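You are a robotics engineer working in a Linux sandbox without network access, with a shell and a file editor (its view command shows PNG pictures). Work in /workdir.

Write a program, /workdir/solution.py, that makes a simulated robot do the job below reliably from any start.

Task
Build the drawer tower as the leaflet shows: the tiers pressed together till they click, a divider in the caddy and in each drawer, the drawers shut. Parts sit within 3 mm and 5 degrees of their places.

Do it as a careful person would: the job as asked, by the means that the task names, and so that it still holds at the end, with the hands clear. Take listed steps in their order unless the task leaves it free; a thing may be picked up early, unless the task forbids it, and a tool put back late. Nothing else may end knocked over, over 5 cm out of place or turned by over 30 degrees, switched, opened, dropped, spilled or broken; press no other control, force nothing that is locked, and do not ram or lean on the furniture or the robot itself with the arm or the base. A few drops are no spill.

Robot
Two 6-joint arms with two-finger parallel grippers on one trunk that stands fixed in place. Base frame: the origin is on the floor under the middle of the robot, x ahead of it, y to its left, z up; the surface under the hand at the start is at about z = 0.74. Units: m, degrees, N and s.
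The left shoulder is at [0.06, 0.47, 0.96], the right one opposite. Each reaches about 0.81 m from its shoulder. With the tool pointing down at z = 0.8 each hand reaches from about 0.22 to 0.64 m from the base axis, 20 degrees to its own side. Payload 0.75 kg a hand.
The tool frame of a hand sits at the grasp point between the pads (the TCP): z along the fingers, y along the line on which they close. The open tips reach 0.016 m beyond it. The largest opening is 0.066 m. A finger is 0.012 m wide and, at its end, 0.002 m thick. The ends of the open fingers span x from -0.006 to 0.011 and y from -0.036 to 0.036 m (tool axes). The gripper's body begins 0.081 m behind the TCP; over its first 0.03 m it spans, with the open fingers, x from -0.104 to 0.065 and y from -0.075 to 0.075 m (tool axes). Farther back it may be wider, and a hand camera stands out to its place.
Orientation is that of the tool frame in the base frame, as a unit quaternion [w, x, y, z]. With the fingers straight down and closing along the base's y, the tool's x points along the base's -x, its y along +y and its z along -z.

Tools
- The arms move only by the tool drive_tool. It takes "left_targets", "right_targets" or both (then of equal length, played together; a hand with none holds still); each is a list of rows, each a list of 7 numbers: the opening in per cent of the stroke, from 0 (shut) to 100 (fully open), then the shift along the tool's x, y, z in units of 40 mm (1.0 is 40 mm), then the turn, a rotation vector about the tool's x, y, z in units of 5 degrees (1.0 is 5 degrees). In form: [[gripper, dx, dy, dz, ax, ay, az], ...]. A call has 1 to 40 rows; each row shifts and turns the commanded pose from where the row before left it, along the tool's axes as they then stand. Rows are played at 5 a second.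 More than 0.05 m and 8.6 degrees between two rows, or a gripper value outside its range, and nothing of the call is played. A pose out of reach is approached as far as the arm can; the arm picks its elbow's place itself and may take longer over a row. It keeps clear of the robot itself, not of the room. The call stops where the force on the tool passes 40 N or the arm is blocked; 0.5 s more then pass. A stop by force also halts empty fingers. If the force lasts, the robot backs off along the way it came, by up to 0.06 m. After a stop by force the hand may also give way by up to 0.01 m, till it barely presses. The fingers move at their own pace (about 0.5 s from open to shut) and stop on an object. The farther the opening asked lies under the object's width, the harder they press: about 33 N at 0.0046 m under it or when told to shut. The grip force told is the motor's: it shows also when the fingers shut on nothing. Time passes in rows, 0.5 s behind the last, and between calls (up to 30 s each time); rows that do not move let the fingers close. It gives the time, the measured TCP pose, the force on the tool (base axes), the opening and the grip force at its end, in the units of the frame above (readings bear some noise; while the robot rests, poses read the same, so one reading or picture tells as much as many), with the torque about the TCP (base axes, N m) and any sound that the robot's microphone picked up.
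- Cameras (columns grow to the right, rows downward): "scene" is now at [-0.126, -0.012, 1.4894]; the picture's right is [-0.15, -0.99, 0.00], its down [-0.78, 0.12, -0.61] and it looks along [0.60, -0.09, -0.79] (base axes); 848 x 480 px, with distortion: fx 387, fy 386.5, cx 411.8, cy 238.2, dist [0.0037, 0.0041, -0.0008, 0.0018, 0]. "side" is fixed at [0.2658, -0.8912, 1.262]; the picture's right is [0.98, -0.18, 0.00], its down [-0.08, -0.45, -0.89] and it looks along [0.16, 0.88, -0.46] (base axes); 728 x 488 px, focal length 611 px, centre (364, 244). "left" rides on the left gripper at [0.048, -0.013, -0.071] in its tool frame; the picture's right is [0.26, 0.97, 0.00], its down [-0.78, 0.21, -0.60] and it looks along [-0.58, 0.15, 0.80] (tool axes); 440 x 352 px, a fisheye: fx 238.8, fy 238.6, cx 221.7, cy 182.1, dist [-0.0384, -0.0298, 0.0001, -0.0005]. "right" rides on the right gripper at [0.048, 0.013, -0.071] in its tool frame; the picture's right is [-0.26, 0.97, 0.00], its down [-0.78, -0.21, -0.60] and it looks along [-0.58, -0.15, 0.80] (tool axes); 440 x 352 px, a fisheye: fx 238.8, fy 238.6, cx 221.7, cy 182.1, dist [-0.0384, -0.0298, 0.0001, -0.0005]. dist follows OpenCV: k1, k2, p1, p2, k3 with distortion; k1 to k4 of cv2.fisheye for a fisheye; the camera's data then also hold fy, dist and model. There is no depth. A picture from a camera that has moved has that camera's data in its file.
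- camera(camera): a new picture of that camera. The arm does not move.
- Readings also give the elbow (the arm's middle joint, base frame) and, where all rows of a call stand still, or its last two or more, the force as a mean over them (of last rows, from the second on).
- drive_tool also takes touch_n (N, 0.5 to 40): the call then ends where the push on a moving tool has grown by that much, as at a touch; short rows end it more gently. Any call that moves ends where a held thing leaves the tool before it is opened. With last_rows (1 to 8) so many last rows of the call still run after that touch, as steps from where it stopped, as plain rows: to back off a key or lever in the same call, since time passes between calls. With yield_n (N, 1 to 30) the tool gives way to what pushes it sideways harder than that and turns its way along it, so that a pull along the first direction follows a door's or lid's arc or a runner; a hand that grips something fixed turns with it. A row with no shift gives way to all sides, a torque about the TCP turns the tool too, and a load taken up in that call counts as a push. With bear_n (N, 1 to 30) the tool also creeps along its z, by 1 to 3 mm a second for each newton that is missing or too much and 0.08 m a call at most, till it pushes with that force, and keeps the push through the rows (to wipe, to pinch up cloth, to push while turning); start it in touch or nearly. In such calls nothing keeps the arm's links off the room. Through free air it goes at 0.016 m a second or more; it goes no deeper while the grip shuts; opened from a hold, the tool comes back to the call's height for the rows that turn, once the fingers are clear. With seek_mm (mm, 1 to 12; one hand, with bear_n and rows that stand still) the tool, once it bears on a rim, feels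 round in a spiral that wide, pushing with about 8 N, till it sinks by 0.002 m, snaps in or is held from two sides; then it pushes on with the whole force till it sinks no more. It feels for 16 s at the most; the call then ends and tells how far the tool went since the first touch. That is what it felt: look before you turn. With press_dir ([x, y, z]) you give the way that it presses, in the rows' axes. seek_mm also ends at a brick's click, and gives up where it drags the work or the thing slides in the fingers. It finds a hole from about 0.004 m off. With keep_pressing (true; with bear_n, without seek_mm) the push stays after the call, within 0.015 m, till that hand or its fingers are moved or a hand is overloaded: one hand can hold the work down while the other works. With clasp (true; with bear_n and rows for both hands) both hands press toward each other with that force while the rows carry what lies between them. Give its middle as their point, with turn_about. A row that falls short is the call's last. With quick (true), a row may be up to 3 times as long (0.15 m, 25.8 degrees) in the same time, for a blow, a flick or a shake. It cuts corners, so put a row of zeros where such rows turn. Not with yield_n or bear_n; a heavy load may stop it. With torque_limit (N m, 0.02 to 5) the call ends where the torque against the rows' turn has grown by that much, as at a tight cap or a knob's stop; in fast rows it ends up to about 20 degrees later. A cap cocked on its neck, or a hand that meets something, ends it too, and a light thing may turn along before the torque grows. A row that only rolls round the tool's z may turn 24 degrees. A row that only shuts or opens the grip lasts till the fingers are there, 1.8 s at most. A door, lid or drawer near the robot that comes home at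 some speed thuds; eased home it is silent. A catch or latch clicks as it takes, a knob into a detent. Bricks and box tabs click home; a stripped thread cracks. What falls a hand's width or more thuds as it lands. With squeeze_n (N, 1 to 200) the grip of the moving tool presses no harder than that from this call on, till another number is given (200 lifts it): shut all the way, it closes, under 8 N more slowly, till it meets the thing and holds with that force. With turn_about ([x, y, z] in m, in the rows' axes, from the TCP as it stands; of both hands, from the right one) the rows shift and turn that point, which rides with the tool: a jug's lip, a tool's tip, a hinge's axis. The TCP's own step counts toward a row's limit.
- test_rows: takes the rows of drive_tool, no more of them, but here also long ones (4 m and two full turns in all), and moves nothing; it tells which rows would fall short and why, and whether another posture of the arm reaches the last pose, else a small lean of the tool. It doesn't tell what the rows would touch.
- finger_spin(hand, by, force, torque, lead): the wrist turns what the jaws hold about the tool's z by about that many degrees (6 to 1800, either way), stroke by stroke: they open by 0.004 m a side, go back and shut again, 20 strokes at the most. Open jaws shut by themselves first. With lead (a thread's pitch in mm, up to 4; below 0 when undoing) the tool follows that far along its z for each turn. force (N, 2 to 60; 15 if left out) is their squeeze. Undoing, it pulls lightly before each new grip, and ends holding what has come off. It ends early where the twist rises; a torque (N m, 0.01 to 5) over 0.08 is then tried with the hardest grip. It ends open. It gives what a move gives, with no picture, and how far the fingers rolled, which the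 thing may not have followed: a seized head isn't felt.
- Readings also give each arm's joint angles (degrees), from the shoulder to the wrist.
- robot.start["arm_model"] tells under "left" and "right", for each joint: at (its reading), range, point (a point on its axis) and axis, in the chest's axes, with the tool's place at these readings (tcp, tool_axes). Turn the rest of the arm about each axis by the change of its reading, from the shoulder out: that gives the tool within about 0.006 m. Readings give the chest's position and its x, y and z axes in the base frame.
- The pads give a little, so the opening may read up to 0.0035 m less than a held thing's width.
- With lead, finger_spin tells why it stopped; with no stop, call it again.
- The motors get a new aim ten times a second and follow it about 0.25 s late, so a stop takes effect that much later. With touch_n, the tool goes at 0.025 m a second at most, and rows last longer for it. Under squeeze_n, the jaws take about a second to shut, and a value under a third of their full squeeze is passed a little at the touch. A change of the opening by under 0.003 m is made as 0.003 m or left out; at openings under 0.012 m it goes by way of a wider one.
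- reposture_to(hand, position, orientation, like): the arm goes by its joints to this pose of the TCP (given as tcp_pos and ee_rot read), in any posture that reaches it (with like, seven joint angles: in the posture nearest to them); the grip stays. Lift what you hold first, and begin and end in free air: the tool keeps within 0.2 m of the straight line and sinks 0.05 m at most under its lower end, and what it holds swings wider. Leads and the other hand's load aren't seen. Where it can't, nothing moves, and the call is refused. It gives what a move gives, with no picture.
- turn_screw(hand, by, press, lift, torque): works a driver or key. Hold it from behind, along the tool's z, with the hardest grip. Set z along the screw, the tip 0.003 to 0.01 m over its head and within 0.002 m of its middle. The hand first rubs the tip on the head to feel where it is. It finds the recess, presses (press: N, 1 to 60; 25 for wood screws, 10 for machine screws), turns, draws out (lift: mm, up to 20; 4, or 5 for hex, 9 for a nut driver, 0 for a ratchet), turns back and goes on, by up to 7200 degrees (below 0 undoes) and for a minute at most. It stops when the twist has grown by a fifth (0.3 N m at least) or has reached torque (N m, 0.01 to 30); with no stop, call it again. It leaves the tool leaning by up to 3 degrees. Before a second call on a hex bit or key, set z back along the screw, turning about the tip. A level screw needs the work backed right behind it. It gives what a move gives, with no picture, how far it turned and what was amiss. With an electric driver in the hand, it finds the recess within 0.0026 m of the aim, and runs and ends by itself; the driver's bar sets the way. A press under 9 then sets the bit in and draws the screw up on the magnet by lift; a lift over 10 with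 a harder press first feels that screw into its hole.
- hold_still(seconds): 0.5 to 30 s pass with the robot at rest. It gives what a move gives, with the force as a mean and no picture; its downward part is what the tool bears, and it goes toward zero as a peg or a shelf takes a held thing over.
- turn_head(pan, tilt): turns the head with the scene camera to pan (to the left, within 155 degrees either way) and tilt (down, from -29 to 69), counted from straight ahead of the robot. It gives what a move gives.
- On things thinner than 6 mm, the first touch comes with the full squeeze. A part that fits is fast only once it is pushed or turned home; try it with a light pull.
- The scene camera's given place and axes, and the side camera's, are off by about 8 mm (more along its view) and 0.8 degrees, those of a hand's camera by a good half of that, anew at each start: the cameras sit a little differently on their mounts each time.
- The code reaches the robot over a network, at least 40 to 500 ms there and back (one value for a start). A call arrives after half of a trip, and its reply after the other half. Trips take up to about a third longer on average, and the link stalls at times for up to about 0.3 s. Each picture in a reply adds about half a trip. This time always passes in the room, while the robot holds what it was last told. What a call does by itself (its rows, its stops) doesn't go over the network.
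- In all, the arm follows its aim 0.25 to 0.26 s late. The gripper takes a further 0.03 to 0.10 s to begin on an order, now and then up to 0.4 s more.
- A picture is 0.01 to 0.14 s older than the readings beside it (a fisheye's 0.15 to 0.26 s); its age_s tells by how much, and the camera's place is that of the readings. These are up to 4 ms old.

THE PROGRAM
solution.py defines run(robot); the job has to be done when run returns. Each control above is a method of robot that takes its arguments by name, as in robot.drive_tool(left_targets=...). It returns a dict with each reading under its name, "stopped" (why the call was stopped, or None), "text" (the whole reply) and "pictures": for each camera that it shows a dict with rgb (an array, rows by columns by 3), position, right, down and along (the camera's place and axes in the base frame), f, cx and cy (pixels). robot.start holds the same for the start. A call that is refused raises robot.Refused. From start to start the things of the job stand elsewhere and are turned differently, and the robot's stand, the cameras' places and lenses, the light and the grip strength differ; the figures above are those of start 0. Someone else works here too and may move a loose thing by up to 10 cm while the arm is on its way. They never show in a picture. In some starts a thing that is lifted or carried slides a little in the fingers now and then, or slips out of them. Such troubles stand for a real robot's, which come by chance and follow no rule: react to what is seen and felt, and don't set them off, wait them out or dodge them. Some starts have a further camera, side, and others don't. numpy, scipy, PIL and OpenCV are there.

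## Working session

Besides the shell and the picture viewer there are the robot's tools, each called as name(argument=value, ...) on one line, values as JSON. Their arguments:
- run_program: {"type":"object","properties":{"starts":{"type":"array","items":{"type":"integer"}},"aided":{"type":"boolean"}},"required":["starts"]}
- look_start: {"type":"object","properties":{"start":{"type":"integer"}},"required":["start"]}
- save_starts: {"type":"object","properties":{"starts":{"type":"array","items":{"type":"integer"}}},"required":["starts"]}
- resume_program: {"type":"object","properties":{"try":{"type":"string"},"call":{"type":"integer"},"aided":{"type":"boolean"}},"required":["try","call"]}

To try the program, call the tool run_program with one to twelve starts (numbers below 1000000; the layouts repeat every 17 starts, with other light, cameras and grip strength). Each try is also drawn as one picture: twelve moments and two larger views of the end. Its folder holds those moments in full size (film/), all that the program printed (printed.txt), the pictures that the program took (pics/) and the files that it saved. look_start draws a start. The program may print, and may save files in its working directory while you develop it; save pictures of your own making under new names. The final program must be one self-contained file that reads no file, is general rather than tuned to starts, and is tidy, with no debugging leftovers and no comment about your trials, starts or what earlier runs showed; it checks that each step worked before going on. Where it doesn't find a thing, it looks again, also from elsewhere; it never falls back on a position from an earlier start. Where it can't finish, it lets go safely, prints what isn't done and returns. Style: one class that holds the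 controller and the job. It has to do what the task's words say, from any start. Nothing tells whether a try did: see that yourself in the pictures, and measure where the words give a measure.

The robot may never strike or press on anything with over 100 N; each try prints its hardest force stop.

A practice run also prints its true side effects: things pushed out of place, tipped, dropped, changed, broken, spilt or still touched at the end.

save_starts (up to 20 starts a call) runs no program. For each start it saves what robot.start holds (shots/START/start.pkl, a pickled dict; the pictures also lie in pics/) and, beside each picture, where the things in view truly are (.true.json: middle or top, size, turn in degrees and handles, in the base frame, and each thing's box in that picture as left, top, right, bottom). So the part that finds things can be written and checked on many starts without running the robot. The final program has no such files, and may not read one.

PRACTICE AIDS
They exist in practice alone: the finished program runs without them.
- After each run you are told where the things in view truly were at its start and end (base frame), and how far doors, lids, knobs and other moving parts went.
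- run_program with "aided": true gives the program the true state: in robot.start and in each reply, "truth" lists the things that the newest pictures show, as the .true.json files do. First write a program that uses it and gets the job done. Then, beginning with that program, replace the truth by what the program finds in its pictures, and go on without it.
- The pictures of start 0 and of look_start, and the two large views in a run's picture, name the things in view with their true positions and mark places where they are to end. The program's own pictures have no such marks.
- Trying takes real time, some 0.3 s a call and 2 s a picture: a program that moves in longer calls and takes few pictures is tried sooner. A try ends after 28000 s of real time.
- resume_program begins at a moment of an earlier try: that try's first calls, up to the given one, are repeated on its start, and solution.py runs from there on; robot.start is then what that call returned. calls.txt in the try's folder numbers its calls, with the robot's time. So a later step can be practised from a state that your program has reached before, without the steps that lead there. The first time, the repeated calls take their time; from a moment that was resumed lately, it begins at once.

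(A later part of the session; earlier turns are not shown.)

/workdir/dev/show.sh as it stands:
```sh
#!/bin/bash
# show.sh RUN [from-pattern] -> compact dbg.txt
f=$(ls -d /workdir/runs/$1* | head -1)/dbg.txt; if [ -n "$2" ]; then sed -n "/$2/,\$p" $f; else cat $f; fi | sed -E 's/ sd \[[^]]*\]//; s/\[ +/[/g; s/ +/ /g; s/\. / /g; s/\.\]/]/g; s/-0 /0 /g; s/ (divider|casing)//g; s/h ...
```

```bash
cd /workdir; cat dev/src/6_job.py; cat dev/debug.py; cat dev/ov.py
```

```text
    # ------------------------------------------------------------ the leaflet's steps

    def find_parts(self):
        """Calibrates the hands' cameras, and finds the board and all parts."""
        for hand in HANDS:
            if not self.calibrate(hand, prepare(self.robot.start['pictures'][hand])):
                self.calibrate(hand, self.snap(hand))
        self.robot.turn_head(pan=0, tilt=50)
        for pic in self.overviews():
            if 'board' not in self.nodes:
                self.add('board', None, find_board(pic, self.place(pic.camera)), spread([30, 30, 1.5], [0.1, 0.1, 3]))
                self.assume('board', pic.camera, self.place('board', pic.camera), spread([5, 5, 1e3], [1e3, 1e3, 1]))
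            self.survey(pic)
            missing = [sort for sort, count in PARTS.items() if len(self.parts(sort)) < count]
            if not missing:
                break
        else:
            raise RuntimeError(f'a {missing[0]} is nowhere to be found')
        for name in sorted(self.loose(), key=lambda name: -abs(self.centre(name)[1])):
            if not self.nodes[name].sure or self.nodes[name].lead < CLEAR_LEAD:
                self.inspect(name)

    def blockers(self, site, prints):
        """The things on the tower's site and in the drawers' lane, but for one drawer that can be the first in."""
        on_site, in_lane = ([name for name, points in prints.items() if self.within(points, site, *zone)]
                            for zone in (SITE, LANE))
        spare = [name for name in in_lane if self.nodes[name].sort == 'drawer' and name not in on_site][:1]
        return [name for name in dict.fromkeys(on_site + in_lane) if name not in spare]

    def choose_site(self):
        """A place for the tower that both arms reach well, its front to the left, with little to clear away."""
        prints = self.footprints(set(self.parts()) - {BASE})
        sites = []
        for x, y, a in itertools.product(np.arange(0.27, 0.47, 0.015), np.arange(-0.12, 0.121, 0.015), range(150, 211, 10)):
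            T = self.level(x, y, a * DEG, PLUG)
            if self.on_board(T, 0.075):
                blockers = self.blockers(T, prints)
                if all(self.nodes[self.root(name)].sort != 'holder' for name in blockers):
                    reach = sum((max(0, np.linalg.norm((x, y) - SHOULDER[hand][:2]) - 0.53) / 0.04)**2 for hand in HANDS)
                    sites.append((len(blockers) + reach + ((a - 180) / 25)**2, T))
        if not sites:
            raise RuntimeError('there is no place for the tower')
        return min(sites, key=lambda site: site[0])[1]

    def clear(self, names, *zones):
        """Moves boxes off the site and these zones, each to where the hand that needs it later can take it."""
        for name in names:
            hand, use = ('left', shift(0, -OUT, FLOOR)) if 'drawer' in name else ('right', shift(z=2 * TIER))
            self.relocate(name, self.grips_for(name, [self.site @ use], (hand,)), zones)

    def clear_site(self):
        for name in filter(None, map(self.held, HANDS)):
            self.set_down(name)
        self.clear(self.blockers(self.site, self.footprints(set(self.loose()) - {BASE})), (self.site, LANE))

    def found_tower(self):
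        """Stands the lowest casing where both arms can work on it."""
        if self.site is None:
            self.site = self.choose_site()
        self.clear_site()
        self.fetch(BASE, [self.site])
        self.put(BASE, self.site)

    def drawer_in(self, casing):
        return self.held(casing, 'drawer') or self.held(casing, 'shut drawer')

    def add_drawer(self, casing):
        if not self.drawer_in(casing):
            self.fit_drawer(casing)
        self.shut(casing)

    def add_divider(self, tier):
        box = self.drawer_in(tier) or tier
        if not self.held(box):
            self.fit_divider(box)
        if box != tier:
            self.shut(tier)

    def add_tier(self, name, lower):
        if not self.clicked(name):
            self.stack(name, lower)
        if not self.clicked(name):
            self.press(name)
        self.assume(name, lower, shift(z=TIER), spread([0.3, 0.3, 1e3], [1e3, 1e3, 0.2]))
        self.add(name, lower, shift(z=TIER), spread(0.3, 0.2), name)

    def clicked(self, name):
        """Tells whether all joints of the tower up to this tier have been heard to click."""
        return self.clicks >= TIERS.index(name)

    def fit_drawer(self, casing):
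        """Slides a drawer into a casing, most of the way."""
        name = self.held('left', 'drawer')
        if name is None:
            self.clear_site()
            prints = self.footprints(self.loose('drawer'))
            name = min(prints, key=lambda n: (not self.within(prints[n], self.site, *LANE),
                                              np.linalg.norm(self.centre(n) - self.site[:3, 3])))
        entry, deep = shift(0, -OUT, FLOOR + 5 * MM), shift(0, -AJAR, FLOOR + 0.5 * MM)
        self.fetch(name, [self.place(casing) @ T for T in (entry, deep)], ('left',))
        tolerance = spread([0.7, 2, 1.1], [0.7, 0.8, 0.5])
        poses = [shift(0, -6 * MM, 20 * MM) @ entry, entry, shift(y=32 * MM) @ entry]
        self.bring(name, casing, poses, ((0, -0.06, 0.025), -90, 55, 0.165))
        for x, z in ((0, 0), (0, 2), (1.2, 0), (-1.2, 0)):
            start = shift(x * MM, 0, z * MM) @ entry
            self.align(name, casing, shift(0, -4 * MM, 4 * MM) @ start, spread([1, 2, 1.5], 1))
            self.align(name, casing, start, tolerance)
            self.creep(name, self.place(casing) @ shift(y=14 * MM) @ start, tolerance, 5 * MM)
            self.glide(name, self.place(casing) @ shift(x * MM, 32 * MM, -6.5 * MM) @ entry, 3 * MM)
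            self.touched(name, casing)
            if self.observe(name, casing)[1, 3] > 25 * MM - OUT:
                break
            self.glide(name, self.place(casing) @ shift(0, -6 * MM, 6 * MM) @ entry, 5 * MM)
            self.touched(name, casing)
            self.observe(name, casing)
        else:
            raise RuntimeError(f'the {name} does not go into the {casing}')
        self.spectate(name, casing, [poses[-1], deep, shift(z=50 * MM) @ deep], ((0, -0.02, 0.025), -90, 45, 0.2))
        for T in (shift(y=-40 * MM) @ deep, deep):
            self.glide(name, self.place(casing) @ T, 4 * MM)
            self.touched(name, casing)
            depth = self.observe(name, casing)[1, 3]
        if depth < -AJAR - 8 * MM:
            raise RuntimeError(f'the {name} sticks in the {casing}')
        self.release(name, casing, FLOOR)

    def shut(self, casing):
        """Shuts a drawer by pinching its front to the casing's crossbar, which leaves the tower where it is."""
        name = self.drawer_in(casing)
        choices = [Record(hand=hand, hold=shift(x * MM, -57.8 * MM, 29 * MM) @ turn('z', flip * DEG) @ turn('y', lean * DEG)
                          @ DOWN @ pose(p=-TIP), cost=(lean / 30)**2 + (hand == 'right'))
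                   for hand, x, flip, lean in itertools.product(HANDS, (-19, 19), (0, 180), (0, -15, 15, -30, 30))]
        reached = [(c.cost + 0.3 * np.linalg.norm(q - self.arms[c.hand].q), c) for c in choices
                   for q in [self.posture(c.hand, self.place(casing) @ c.hold)] if leeway(q) > 5 * DEG]
        if not reached:
            raise RuntimeError(f'the front of the {name} is out of reach')
        choice = min(reached, key=lambda pair: pair[0])[1]
        hand, ajar = choice.hand, np.clip(self.place(name, casing)[1, 3], -40 * MM, 0)
        over = self.place(casing) @ shift(y=ajar / 2) @ choice.hold
        self.park(OTHER[hand])
        self.travel(hand, self.posture(hand, over @ shift(z=-40 * MM)), min(STROKE, 32 * MM - ajar))
        self.glide(hand, over)
        self.glide(hand, self.place(casing) @ choice.hold, 3 * MM, grip=26 * MM)
        self.settle(hand, self.place(casing) @ choice.hold, spread([3, 1, 2.5], [2, 2, 1]))
        opening = self.set_grip(hand, 0, 5)
        self.set_grip(hand, RELEASE_OPEN + 4 * MM)
        self.withdraw(hand)
        self.loosen(BASE, self.sliding(BASE, 1.5, 1.5))
        if opening > 7 * MM:
            raise RuntimeError(f'the {name} does not shut')
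        self.add(name, casing, shift(0, -1 * MM, FLOOR), spread(0.2, 0.15), 'shut drawer')

    def take_divider(self, name, ways):
        """Takes a divider so that it can go one of these ways, having made room if it needs drawing out lengthwise."""
        wanted = [grip for way in ways for grip in self.grips_for(name, way)]
        options = self.usable(name, self.place(name), wanted, True, 40)
        if options and not options[0].askew:
            return self.pick(name, [grip for grip in wanted if not grip.askew])
        zone = self.way_out(name)
        prints = self.footprints(box for box in self.loose() if box != BASE and 'divider' not in box)
        self.clear([box for box, points in prints.items() if self.within(points, zone, *WAY_OUT)], (zone, WAY_OUT))
        self.pick(name, wanted)

    def fit_divider(self, box):
        """Lowers a divider into the slots of a drawer or the caddy."""
        sort = 'yellow divider' if box == 'caddy' else 'purple divider'
        y, ribs_top, rim = SLOT[self.nodes[box].sort]
        ways = [[shift(0, y, z) @ turn('z', flip) for z in (rim + 18 * MM, ribs_top + 5 * MM, FLOOR)] for flip in (0, np.pi)]
        name = self.held('left', sort) or self.held('right', sort)
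        if name is None:
            name = min(self.loose(sort), key=lambda name: self.centre(name)[0])
            self.take_divider(name, [[self.place(box) @ T for T in way] for way in ways])
        hand = self.nodes[name].parent

        def handiness(way):
            q = self.posture(hand, self.place(box) @ way[-1] @ self.place(hand, name))
            return min(leeway(q), 10 * DEG) - 0.02 * abs(q[5])

        poses = max(ways, key=handiness)
        _, hover, seat = poses
        self.bring(name, box, poses, ((0, y, ribs_top), -90 if hand == 'left' else 90, 50, 0.165), True)
        tolerance = spread([0.7, 0.7, 1.5], [1.5, 1, 0.6])
        ahead = MM if hand == 'left' else -MM
        for x, y in ((0, 0), (0, 0), (1, -1), (-1, 1), (1, 1), (-1, -1)):
            start = shift(x * MM, (y - 2.5) * ahead) @ hover
            self.align(name, box, shift(z=rim - ribs_top) @ start, 1.5 * tolerance, True)
            self.align(name, box, start, tolerance, True)
            self.creep(name, self.place(box) @ shift(z=-2.5 * MM) @ start, tolerance)
            for depth in (9.5, 14):
                self.glide(name, self.place(box) @ shift(0, 4.5 * ahead, -depth * MM) @ start, 2 * MM)
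            self.touched(name, box)
            ends = apply(self.observe(name, box, True), [[-0.04, 0, 0], [0.04, 0, 0]])
            if ends[:, 2].max() < ribs_top - 2.5 * MM:
                break
            self.glide(name, shift(z=rim - ribs_top + 22 * MM) @ self.place(name))
            self.touched(name, box)
            self.observe(name, box, True)
        else:
            raise RuntimeError(f'the {name} does not go into its slots')
        self.glide(name, self.place(box) @ shift(z=-2 * MM) @ seat, 3 * MM)
        self.release(name, box, FLOOR)
        self.add(name, box, seat, spread(0.2, 0.15), sort)
        self.loosen(BASE, self.sliding(BASE, 2, 2))
        self.expect(OTHER[hand], box)

    def stack(self, name, lower):
        """Sets a casing or the caddy on the tier below: the front edge of its plug goes in first and finds the crossbar."""
        def hung(back, up, tilt):
            edge = shift(0, -HALF_DEPTH, -PLUG)
            return shift(0, back * MM, TIER + up * MM) @ edge @ turn('x', tilt * DEG) @ inv(edge)

        poses, tolerance = [hung(3.5, 38, 3), hung(3.5, 10, 3), hung(0, 0, 0)], spread([0.6, 1, 1.5], [1, 0.8, 0.6])
        self.fetch(name, [self.place(lower) @ T for T in poses[1:]], ('right',))
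        self.bring(name, lower, poses, ((0, 0, TIER + 35 * MM), 90, 50, 0.19))
        self.align(name, lower, hung(3.5, 22, 3), 1.5 * tolerance)
        self.align(name, lower, poses[1], tolerance)
        self.creep(name, self.place(lower) @ hung(3.5, 7, 3), tolerance)
        for way in ((3.5, 1, 3), (-2.5, -1, 3), (-3, -3, 0)):
            self.glide(name, self.place(lower) @ hung(*way), 2 * MM)
        self.release(name, lower, TIER + 1 * MM)
        self.add(name, lower, shift(z=TIER + 1 * MM), spread([1, 1, 2], [2, 2, 1]), name)
        self.loosen(BASE, self.sliding(BASE, 4, 2))
        seen = self.measure(self.snap('left'), name, stray=self.sliding(name, 6, 5))
        if not seen or (abs(gap(poses[-1], self.place(name, lower))) > spread([5, 5, 5], [2, 2, 4])).any():
            raise RuntimeError(f'the {name} sits on the rim of the {lower}')

    def press(self, name):
        """Presses on the middle of a tier's floor with shut fingers till it clicks."""
        T, hand = self.place(name), 'right'
        arm, away = self.arms[hand], np.arctan2(*(T[:2, 3] - SHOULDER[hand][:2])[::-1])
        spot = pose(p=apply(T, [0, -0.012 * (name == 'caddy'), FLOOR])) @ turn('z', away)
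        for lean in (0, 10, 20, 30):
            tool = spot @ turn('y', -lean * DEG) @ DOWN @ pose(p=-TIP)
            if self.posture(hand, tool)[2] > 58 * DEG:
                break
        self.park(OTHER[hand])
        self.travel(hand, self.posture(hand, shift(z=80 * MM) @ tool), 0)
        self.glide(hand, shift(z=15 * MM) @ tool)
        self.creep(hand, shift(z=4 * MM) @ tool, spread([2, 2, 2.1], 3))
        felt = self.glide(hand, tool, 3 * MM)[f'{hand}_force']
        _, places, axes = chain(hand, arm.q)
        per_newton = np.cross(axes, apply(tool, TIP) - places) @ [0, 0, -1] / STIFFNESS
        asked = 0
        while not self.clicked(name) and np.linalg.norm(felt) < 34 and asked < 45:
            more = np.clip((34 - np.linalg.norm(felt)) / 3, 1.5, 5)
            felt = self.drive(hand, [arm.q + per_newton * more] * 2)[f'{hand}_force']
            asked += more
        print('>>> press', asked, felt, gap(tool, self.place(hand)) / spread(1, 1))
        self.drive(hand, [arm.q - per_newton * asked * k / 6 for k in range(1, 7)])
        self.glide(hand, shift(z=80 * MM) @ self.place(hand))
        self.resync(hand)
        self.loosen(BASE, self.sliding(BASE, 3, 2))
        if not self.clicked(name):
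            raise RuntimeError(f'the {name} does not click')

    def get_clear(self):
        """Takes both hands out of any contact, and looks at what they hold."""
        for hand, arm in self.arms.items():
            self.resync(hand)
            name = self.held(hand)
            if name in TIERS[1:] and self.clicked(name):
                self.release(name, TIERS[TIERS.index(name) - 1], TIER)
                continue
            if self.clearance(self.spheres(hand, arm.q, arm.opening), self.obstacles()) < 12 * MM:
                if name is None:
                    self.set_grip(hand, max(arm.grip, RELEASE_OPEN))
                    self.withdraw(hand)
                    continue
                x, y, _ = self.place(name, BASE)[:3, 3]
                if self.nodes[name].sort == 'drawer' and abs(x) < 20 * MM and -OUT - 8 * MM < y < 0:
                    self.glide(name, self.place(name) @ shift(y=-OUT - 8 * MM - y), 5 * MM)
                self.glide(hand, shift(z=60 * MM) @ self.place(hand))
            if name:
                self.loosen(name, self.sliding(name, 5, 8))
                self.measure(self.snap(hand), name)

    def attempt(self, step, *arguments):
        """Does a step, after a trouble anew from how things then stand. Gives whether it is done."""
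        for again in range(TRIES):
            try:
                if again:
                    self.get_clear()
                if self.done:
                    self.review()
                if self.done > 1:
                    self.site = self.place(BASE)
                step(*arguments)
                return True
            except (RuntimeError, self.robot.Refused) as trouble:
                print(f'Trouble: {trouble}.')
                self.troubles += 1
                if self.site is not None and self.nodes[BASE].parent == 'board':
                    self.nodes[BASE].sure = False
        return False

    def build(self):
        steps = [('finding the parts', self.find_parts), ('setting up the white casing', self.found_tower)]
        for lower, upper in zip(TIERS, TIERS[1:]):
            steps += [(f'the drawer in the {lower}', self.add_drawer, lower),
                      (f'the divider in the {lower}', self.add_divider, lower),
                      (f'the {upper} on the {lower}', self.add_tier, upper, lower)]
        steps += [('the divider in the caddy', self.add_divider, TIERS[-1]), ('the last look', self.park)]
        while self.done < len(steps) and self.attempt(*steps[self.done][1:]):
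            self.done += 1
        if self.done < len(steps):
            print('Not done: ' + ', '.join(step[0] for step in steps[self.done:]) + '.')


def run(robot):
    TowerBuilder(robot).build()


# ======== debugging layer (dev only)
import pickle, time, traceback, os, builtins
RESUME = None
OUTF = open('dbg.txt', 'w')
def print(*a, **k):
    builtins.print(*a, file=OUTF, flush=True)
    if str(a[0]).startswith(('Trouble', 'Not done')): builtins.print(LOG.calls, str(a[0])[:110])
np.set_printoptions(precision=2, suppress=True, linewidth=200)
KNAME = {id(k): n for n, k in KINDS.items()}
LOG = Record(pics=[], fits=[], calls=0, tag='', truth=None, moves=[], drives=[], t=0)
_locate, _prepare = locate, prepare
def show6(s): return np.round(s / spread(1, 1), 1)
def prepare(data):
    pic = _prepare(data); pic.index = len(LOG.pics); LOG.pics.append(({**data, 'rgb': cv2.imencode('.jpg', np.asarray(data['rgb'], np.uint8), [cv2.IMWRITE_JPEG_QUALITY, 97, cv2.IMWRITE_JPEG_SAMPLING_FACTOR, cv2.IMWRITE_JPEG_SAMPLING_FACTOR_444])[1]}, LOG.truth)); return pic
def locate(pic, group, others, guesses, covariance):
    t = time.process_time(); fit = _locate(pic, group, others, guesses, covariance)
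    LOG.fits.append(dict(pic=pic.index, group=[(KNAME[id(k)], T) for k, T in group], others=[(KNAME[id(k)], T) for k, T in others],
                         guesses=guesses, cov=covariance, T=fit and fit.T, score=fit and fit.score, size=fit and fit.size, tag=LOG.tag, secs=time.process_time() - t))
    return fit
class Spy:
    def __init__(s, robot): s._r = robot; s.start = robot.start; s.Refused = robot.Refused; LOG.truth = robot.start.get('truth')
    def __getattr__(s, name):
        def call(**k):
            r = getattr(s._r, name)(**k); LOG.calls += 1
            if name == 'camera': LOG.truth = r.get('truth')
            else:
                LOG.t = r.get('t'); LOG.moves.append((LOG.calls, name, k, {a: b for a, b in r.items() if a not in ('pictures', 'truth')}))
                odd = [l for l in r['text'].split('\n') if l and not l.startswith(('left_', 'right_', 't:', 'chest', 'head pan', 'left joints allow', 'right joints allow', 'stops so far'))]
                if odd: print('   !!', LOG.calls, odd)
            return r
        return call
class Debug(TowerBuilder):
    def truth_error(s, name):
        node = s.nodes[name]; sort = node.sort
        if sort == 'holder': name = s.family(name)[-1]; node = s.nodes[name]; sort = node.sort
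        if not LOG.truth or sort == 'holder': return ''
        things = LOG.truth['things'] if isinstance(LOG.truth, dict) else LOG.truth
        if isinstance(things, dict): things = [t for v in things.values() for t in (v['things'] if isinstance(v, dict) else v)]
        c = apply(s.place(name), {'drawer': [0, -.0118, .02], 'shut drawer': [0, -.0118, .02], 'caddy': [0, 0, .0285]}.get(sort, (node.kind.low + node.kind.high) / 2))
        near = [t for t in things if all(w in t['name'] for w in sort.replace('shut', '').split())]
        if not near: return ''
        t = min(near, key=lambda t: np.linalg.norm(c - t['centre'])); m = 180 if 'divider' in sort else 360
        s.terr = (c - t['centre']) * 1e3
        return f"T {np.round((c - t['centre']) * 1e3, 1)} {(heading(s.place(name)) / DEG - t['yaw'] + m / 2) % m - m / 2:.1f} {np.arccos(min(1, s.place(name)[2, 2])) / DEG:.1f}/{t['tilt']}"
    def measure(s, pic, name, *a, **k):
        LOG.tag = name; n = len(LOG.fits); before = s.place(name, pic.camera); sd = np.sqrt(np.diag(s.doubt(name, pic.camera)))
        s.surprise = 0; ok = super().measure(pic, name, *a, **k)
        print(f"  c{LOG.calls} p{pic.index} f{n} {pic.camera[:5]} {name}: {'ok' if ok else 'NO'}", ' '.join(f"{f['score'] or 0:.2f}/{f['size'] or 0:.0f}" for f in LOG.fits[n:]),
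              f's{s.surprise:.0f}', show6(gap(before, s.place(name, pic.camera))), 'sd', show6(sd), s.truth_error(name))
        return ok
    def orient(s, pic, name):
        before = s.nodes[name].lead; T = s.nodes[name].T; super().orient(pic, name)
        if s.nodes[name].lead != before: print(f"  lead {name} {s.nodes[name].lead:.2f}", 'flipped' * bool(abs(T - s.nodes[name].T).max() > 1))
    def drive(s, hand, path, *a, **k):
        arm = s.arms[hand]; before = arm.q, arm.way, arm.aim
        r = super().drive(hand, path, *a, **k)
        LOG.drives.append((LOG.calls, hand, *before, np.array(path), arm.q, arm.way, arm.aim)); return r
    def observe(s, name, target, *a):
        T = super().observe(name, target, *a); e = []
        for n in (name, target if target in TIERS else s.nodes[target].parent):
            s.terr = None; s.truth_error(n); e.append(s.terr)
        print(f'> c{LOG.calls} rel', show6(gap(pose(), T @ (turn('z', np.pi) if T[0, 0] < 0 else pose()))), 'off', None if e[0] is None or e[1] is None else np.round((e[0] - e[1]) @ s.place(target)[:3, :3], 1))
        return T
    def checkpoint(s, tag):
        print(f'== {tag}: call {LOG.calls} t {LOG.t}')
        state = {k: v for k, v in s.__dict__.items() if k != 'robot' and not callable(v)}
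        state['nodes'] = {k: Record(**{**vars(n), 'kind': None}) for k, n in s.nodes.items()}
        pickle.dump(state, open(f'state_{LOG.calls}.pkl', 'wb'))
    def restore(s, path):
        s.__dict__.update(pickle.load(open(path, 'rb')))
        for n in s.nodes.values(): n.kind = KINDS.get(n.sort)
def traced_method(name):
    def method(s, *a, **k):
        if name == 'attempt': s.checkpoint(f'{a[0].__name__} {list(a[1:])}')
        elif name == 'get_clear': s.checkpoint('get_clear')
        else: print(f'- c{LOG.calls} {name}', [x for x in a if isinstance(x, str)])
        return getattr(TowerBuilder, name)(s, *a, **k)
    method.__name__ = name
    return method
STEPS = ('attempt', 'fit_drawer', 'fit_divider', 'stack', 'shut', 'press', 'get_clear', 'find', 'set_down')
for _n in STEPS + ('inspect', 'pick', 'put', 'relocate', 'align', 'release', 'recover'):
    if hasattr(TowerBuilder, _n) and _n not in Debug.__dict__: setattr(Debug, _n, traced_method(_n))
def run(robot):
    t = time.process_time()
    if RESUME:
        b = Debug.__new__(Debug); b.robot = Spy(robot); b.restore(RESUME); LOG.calls = int(RESUME.split('_')[-1][:-4])
    else: b = Debug(Spy(robot))
    try: experiment(b)
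    except Exception: print(traceback.format_exc()[-700:]); builtins.print(traceback.format_exc().splitlines()[-1])
    b.checkpoint('end'); print('cpu', time.process_time() - t, 'pics', len(LOG.pics))
    pickle.dump(LOG.__dict__, open('log.pkl', 'wb'))
def experiment(b): b.build()
"""ov.py RUN f1 f2 ... [-z zoom] [-r refit with current code] [-raw] -> tmp/ov.png: fits overlaid, cropped."""
import sys,pickle,glob,numpy as np,cv2
sys.path.insert(0,'/workdir/tmp')
from core import *
def load(run):
    L=pickle.load(open(sorted(glob.glob(f'/workdir/runs/{run}*/log.pkl'),key=len)[0],'rb'))
    for d,t in L['pics']:
        if d['rgb'].ndim<3:d['rgb']=cv2.imdecode(d['rgb'],1)
    return L
def kinds(l):return [(KINDS[k],T) for k,T in l]
def refit(L,i):
    f=L['fits'][i];return locate(prepare(L['pics'][f['pic']][0]),kinds(f['group']),kinds(f['others']),f['guesses'],f['cov'])
def tile(L,i,size=420,re=False,raw=False,pad=25):
    f=L['fits'][i];pic=prepare(L['pics'][f['pic']][0]);T=f['T'] if f['T'] is not None else f['guesses'][0];sc=f['score']
    if re:
        r=refit(L,i);T,sc=(r.T,r.score) if r else (T,0)
    bodies=[(k.fine,T@l) for k,l in kinds(f['group'])]+[(k.fine,l) for k,l in kinds(f['others'])]
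    fo=trace(pic,bodies,len(f['group']),3)
    uv=fo.uv if fo else project(pic,T[None,:3,3])
    lo,hi=uv.min(0)-pad,uv.max(0)+pad;c=(lo+hi)/2;z=size/(hi-lo).max()
    M=np.array([[z,0,size/2-z*c[0]],[0,z,size/2-z*c[1]]])
    img=np.clip(pic.rgb*(150/pic.level),0,255).astype(np.uint8)
    im=cv2.warpAffine(img[...,::-1].copy(),M,(size,size),flags=cv2.INTER_CUBIC)
    if fo and not raw:
        for p,s in zip(uv,fo.score[:,6]):
            cv2.circle(im,tuple(np.rint((M@[*p,1])*8).astype(int)),9,(0,255,0) if s>.45 else (0,0,255),-1,cv2.LINE_AA,3)
    cv2.putText(im,f"f{i} p{f['pic']} {f['tag'][-16:]} {sc or 0:.2f}",(3,14),0,.45,(0,255,255),1,cv2.LINE_AA)
    return im
def sheet(ts,cols=3,name='ov'):
    ts=ts+[np.zeros_like(ts[0])]*(-len(ts)%min(cols,len(ts)))
    cv2.imwrite(f'/workdir/tmp/{name}.png',np.vstack([np.hstack(ts[i:i+cols]) for i in range(0,len(ts),cols)]))
if __name__=='__main__':
    a=sys.argv[1:];L=load(a[0]);ts=[]
    for x in a[1:]:
        if x[0]=='-':continue
        if x[0]=='p':
            pic=prepare(L['pics'][int(x[1:])][0]);im=np.clip(pic.rgb*(150/pic.level),0,255).astype(np.uint8)[...,::-1]
            z=420/im.shape[1];ts.append(cv2.warpAffine(im.copy(),np.array([[z,0,0],[0,z,30.]]),(420,420)));cv2.putText(ts[-1],x,(3,14),0,.45,(0,255,255),1)
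        else:ts.append(tile(L,int(x.rstrip('r')),re='-r' in a,raw=x[-1]=='r'))
    sheet(ts)
```

```bash
cd /workdir; ls runs | tail -12; ls runs/031_start1 | head -20; W=170 dev/show.sh 031_start1 "add_tier \['teal" | head -70
```

```text
026_start11
027_start11
028_start11
029_start11
030_start2
030_start3
031_start0
031_start1
031_start11
031_start2
031_start3
031_start4
calls.txt
dbg.txt
film
film.png
log.pkl
pics
printed.txt
solution.py
state_0.pkl
state_114.pkl
state_161.pkl
state_208.pkl
state_273.pkl
state_32.pkl
state_321.pkl
state_354.pkl
state_396.pkl
state_457.pkl
state_508.pkl
state_572.pkl
== add_tier ['teal', 'pink']: call 321 t 642.1
 c323 p83 f199 scene caddy: ok 0.77/51 s0 [0 0 0 0 0 -0] T [0.4 3.2 -1.1] 0.5 0.8/0
 c323 p83 f200 scene white: ok 0.69/87 s1 [0.2 0.3 0.2 0.1 -0.1 0 ] 
 c323 p83 f201 scene teal: ok 0.79/44 s0 [0 0 0 0 0 0] T [-0.4 0.2 0 ] 1.5 0.2/0
 c323 p83 f202 scene drawer 2: ok 0.68/54 s0 [0 0 0 0 0 -0] T [-3.2 5.9 -1.1] 0.5 0.5/0
- c323 stack ['teal', 'pink']
- c323 pick ['teal']
 c325 p84 f203 right teal: ok 0.81/99 s1 [0.7 -0.7 0.3 -0.2 -0.1 -0.3] T [-0.4 0.2 0.1] 1.5 0.2/0
 c327 p85 f204 right teal: ok 0.83/137 s1 [0.5 -0.7 0.6 -0.1 -0.1 0 ] T [-0.4 0.2 0.2] 1.5 0.2/0
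 c336 p86 f205 left white: ok 0.73/132 s2 [-2 -2.9 -1.5 -0.5 0 0.2] T [0.1 0.7 0.3] 0.1 0.1/0
 c338 p87 f206 left teal: ok 0.63/132 0.63/132 s8 [-0.5 3.2 0.9 1.7 0.4 -0.2] T [-0.6 -1.6 0.1] 0.7 5.1/4
> c338 rel [-1.3 9.9 86.2 5.2 0.4 -0.4] off [0.8 2.2 1.1]
- c338 align ['teal', 'pink']
 c343 p88 f208 left teal: ok 0.70/113 0.70/112 s2 [0 1.2 -1.4 0.3 -0.2 -0.1] T [-0.4 -1.8 -0.6] 0.1 4.5/3
> c343 rel [0.8 4.9 68.4 4.6 -0.5 0 ] off [0.7 2.3 0.4]
- c343 align ['teal', 'pink']
 c346 p89 f210 left teal: ok 0.65/114 0.65/115 s3 [-0.2 0.2 0.2 0.1 0 0 ] T [-0.7 -2.3 0 ] -0.0 3.7/3
> c346 rel [0 2.2 59 3.8 -0.3 -0.1] off [0.9 2.9 0.9]
- c351 release ['teal', 'pink']
 c354 p90 f212 left teal: ok 0.71/109 0.71/109 s5 [-0.7 -6.8 2.2 -2.1 0.3 0 ] T [-1.3 -0.5 -0.1] 0.1 2.2/3
Trouble: the teal sits on the rim of the pink.
== get_clear: call 354 t 700.5
 c357 p91 f214 scene caddy: ok 0.78/51 s0 [0 0 0 0 0 0] T [0.6 3.2 -1.1] 0.5 0.8/0
 c357 p91 f215 scene drawer 2: ok 0.67/54 s0 [0 0 0 0 0 -0] T [-3 5.8 -1.1] 0.5 0.5/0
- c357 find ['white']
- c357 inspect ['white']
 c359 p92 f216 right white: ok 0.51/213 0.52/216 s51 [0.5 6.4 -0.6 1.3 0 0.9] T [-0.5 5.3 0.7] 0.5 0.3/0
 c361 p93 f218 right white: ok 0.57/213 0.62/213 s13 [0.5 3.7 4.4 0.1 -0.5 0.6] T [-0.1 4.9 0.8] 1.1 0.5/0
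- c361 stack ['teal', 'pink']
- c361 pick ['teal']
 c363 p94 f220 right white: ok 0.81/114 s4 [1.9 -2.3 -0.7 -0.4 -0.2 0.5] T [-0.3 4.9 0.7] 1.3 0.4/0
 c365 p95 f221 right white: ok 0.79/152 s3 [1 -0.6 0.7 -0.2 -0.2 0.3] T [-0.5 4.8 0.7] 1.4 0.4/0
 c375 p96 f222 left white: ok 0.64/115 0.64/115 s9 [-1.2 1.5 -0.6 -0.3 0.7 -0.4] T [-0.6 4.7 1.1] 1.6 0.3/0
 c377 p97 f224 left teal: ok 0.69/126 0.70/127 s9 [-1.4 0.4 -5 1.5 -0.9 0.3] T [-0.1 1 -2.6] 0.6 4.8/4
> c377 rel [-2.5 4.7 82.5 4.4 -1.1 0.2] off [-0.2 3.7 -2.6]
- c377 align ['teal', 'pink']
 c384 p98 f226 left teal: ok 0.64/117 0.65/117 s2 [-0.5 0.5 -2 0.3 0 -0.1] T [-0.1 -0.1 -3.9] 0.8 4.9/4
> c384 rel [0.2 2.7 70.1 4.7 -0.7 0.3] off [-0.2 4.8 -4 ]
- c384 align ['teal', 'pink']
 c389 p99 f228 left teal: ok 0.66/101 0.66/101 s5 [-0.3 -0.1 -2.1 -0.1 0.1 0 ] T [0.4 0.5 -4.7] 0.3 4.3/3
> c389 rel [-0.6 2.9 56.3 4.1 -0.2 -0.2] off [-0.8 4.2 -4.8]
- c393 release ['teal', 'pink']
 c396 p100 f230 left teal: ok 0.71/127 0.71/128 s6 [1 -7.4 2.5 -2.7 -0.4 -0.2] T [-1.3 3.2 1.2] 1.3 2.6/3
Trouble: the teal sits on the rim of the pink.
== get_clear: call 396 t 776.1
 c399 p101 f232 scene caddy: ok 0.77/51 s0 [0 0 0 0 0 0] T [-0.4 3.2 -0.4] 0.5 0.8/0
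 c399 p101 f233 scene drawer 2: ok 0.66/54 s0 [0 0 0 0 0 -0] T [-3.7 5.9 -0.7] 0.4 0.5/0
- c399 find ['white']
- c399 inspect ['white']
 c401 p102 f234 right white: ok 0.52/221 0.53/222 s34 [0.9 11.7 0.8 0.6 -0.6 -0.2] T [-1.4 7 1.4] 1.6 0.5/0
 c403 p103 f236 right white: ok 0.68/212 0.68/211 s99 [0.2 0.8 1.4 0.3 0.2 0.2] T [-1.5 7.4 1.4] 1.7 0.5/0
- c403 stack ['teal', 'pink']
- c403 pick ['teal']
 c405 p104 f238 right white: ok 0.81/117 s6 [1.9 1.1 -0.6 0 -0.1 -0.2] T [-2 6.9 1.3] 1.5 0.4/0
 c407 p105 f239 right white: ok 0.80/150 s9 [-1 -0.3 0.6 -0.2 0.4 0 ] T [-2.2 6.5 1.4] 1.5 0.4/0
 c416 p106 f240 left white: ok 0.61/105 0.64/98 s16 [-3.9 4.6 4 0.4 0.4 -1.1] T [-0.3 5.5 1.6] 0.8 0.3/0
 c418 p107 f242 left teal: ok 0.62/120 0.63/118 s5 [1.6 -1.1 -6.8 0.4 -0.6 0.3] T [-1.9 1 -4.3] 0.6 3.5/4
> c418 rel [0.2 2.6 82 3.1 -0.5 -0.1] off [1.7 4.9 -5 ]
- c418 align ['teal', 'pink']
 c422 p108 f244 left teal: ok 0.61/99 0.63/101 s6 [0 -0.1 -0.5 0.3 0.1 0.1] T [-1.7 1 -3.9] 0.7 4.5/4
> c422 rel [0 2.9 70.4 4 -0.8 0 ] off [1.4 4.9 -4.7]
- c422 align ['teal', 'pink']
 c426 p109 f246 left teal: ok 0.59/95 0.61/99 s23 [3 -2.5 0.1 -0.3 0.2 0 ] T [-4 3.9 -2.6] 0.7 3.7/4
> c426 rel [2.3 0.4 58.7 3.3 -0.2 0 ] off [4.1 1.8 -3.3]
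 c430 p110 f248 left teal: ok 0.59/104 0.63/106 s8 [-0.1 0.5 0.4 0.3 0.6 -0.1] T [-3.8 2.9 -3.4] 0.6 4.6/5
> c430 rel [-0.3 3.8 57.9 4.2 1 -0.2] off [3.8 2.9 -4.1]
- c437 release ['teal', 'pink']
 c440 p111 f250 left teal: ok 0.69/100 0.70/121 s2 [-2.4 -5.1 -0.1 -0.2 -0.4 0.2] T [-1.3 3.1 -3.4] 0.9 0.6/0
- c440 press ['teal']
>>> press 23.63224619118975 [4.3, 5.8, 33.6] [-2.21 -0.02 -5.31 0.44 -0.58 -0.03]
```

```bash
cd /workdir; python dev/ov.py 031_start1 205 210 210r 222 228 216
```

```text
(no output)
```

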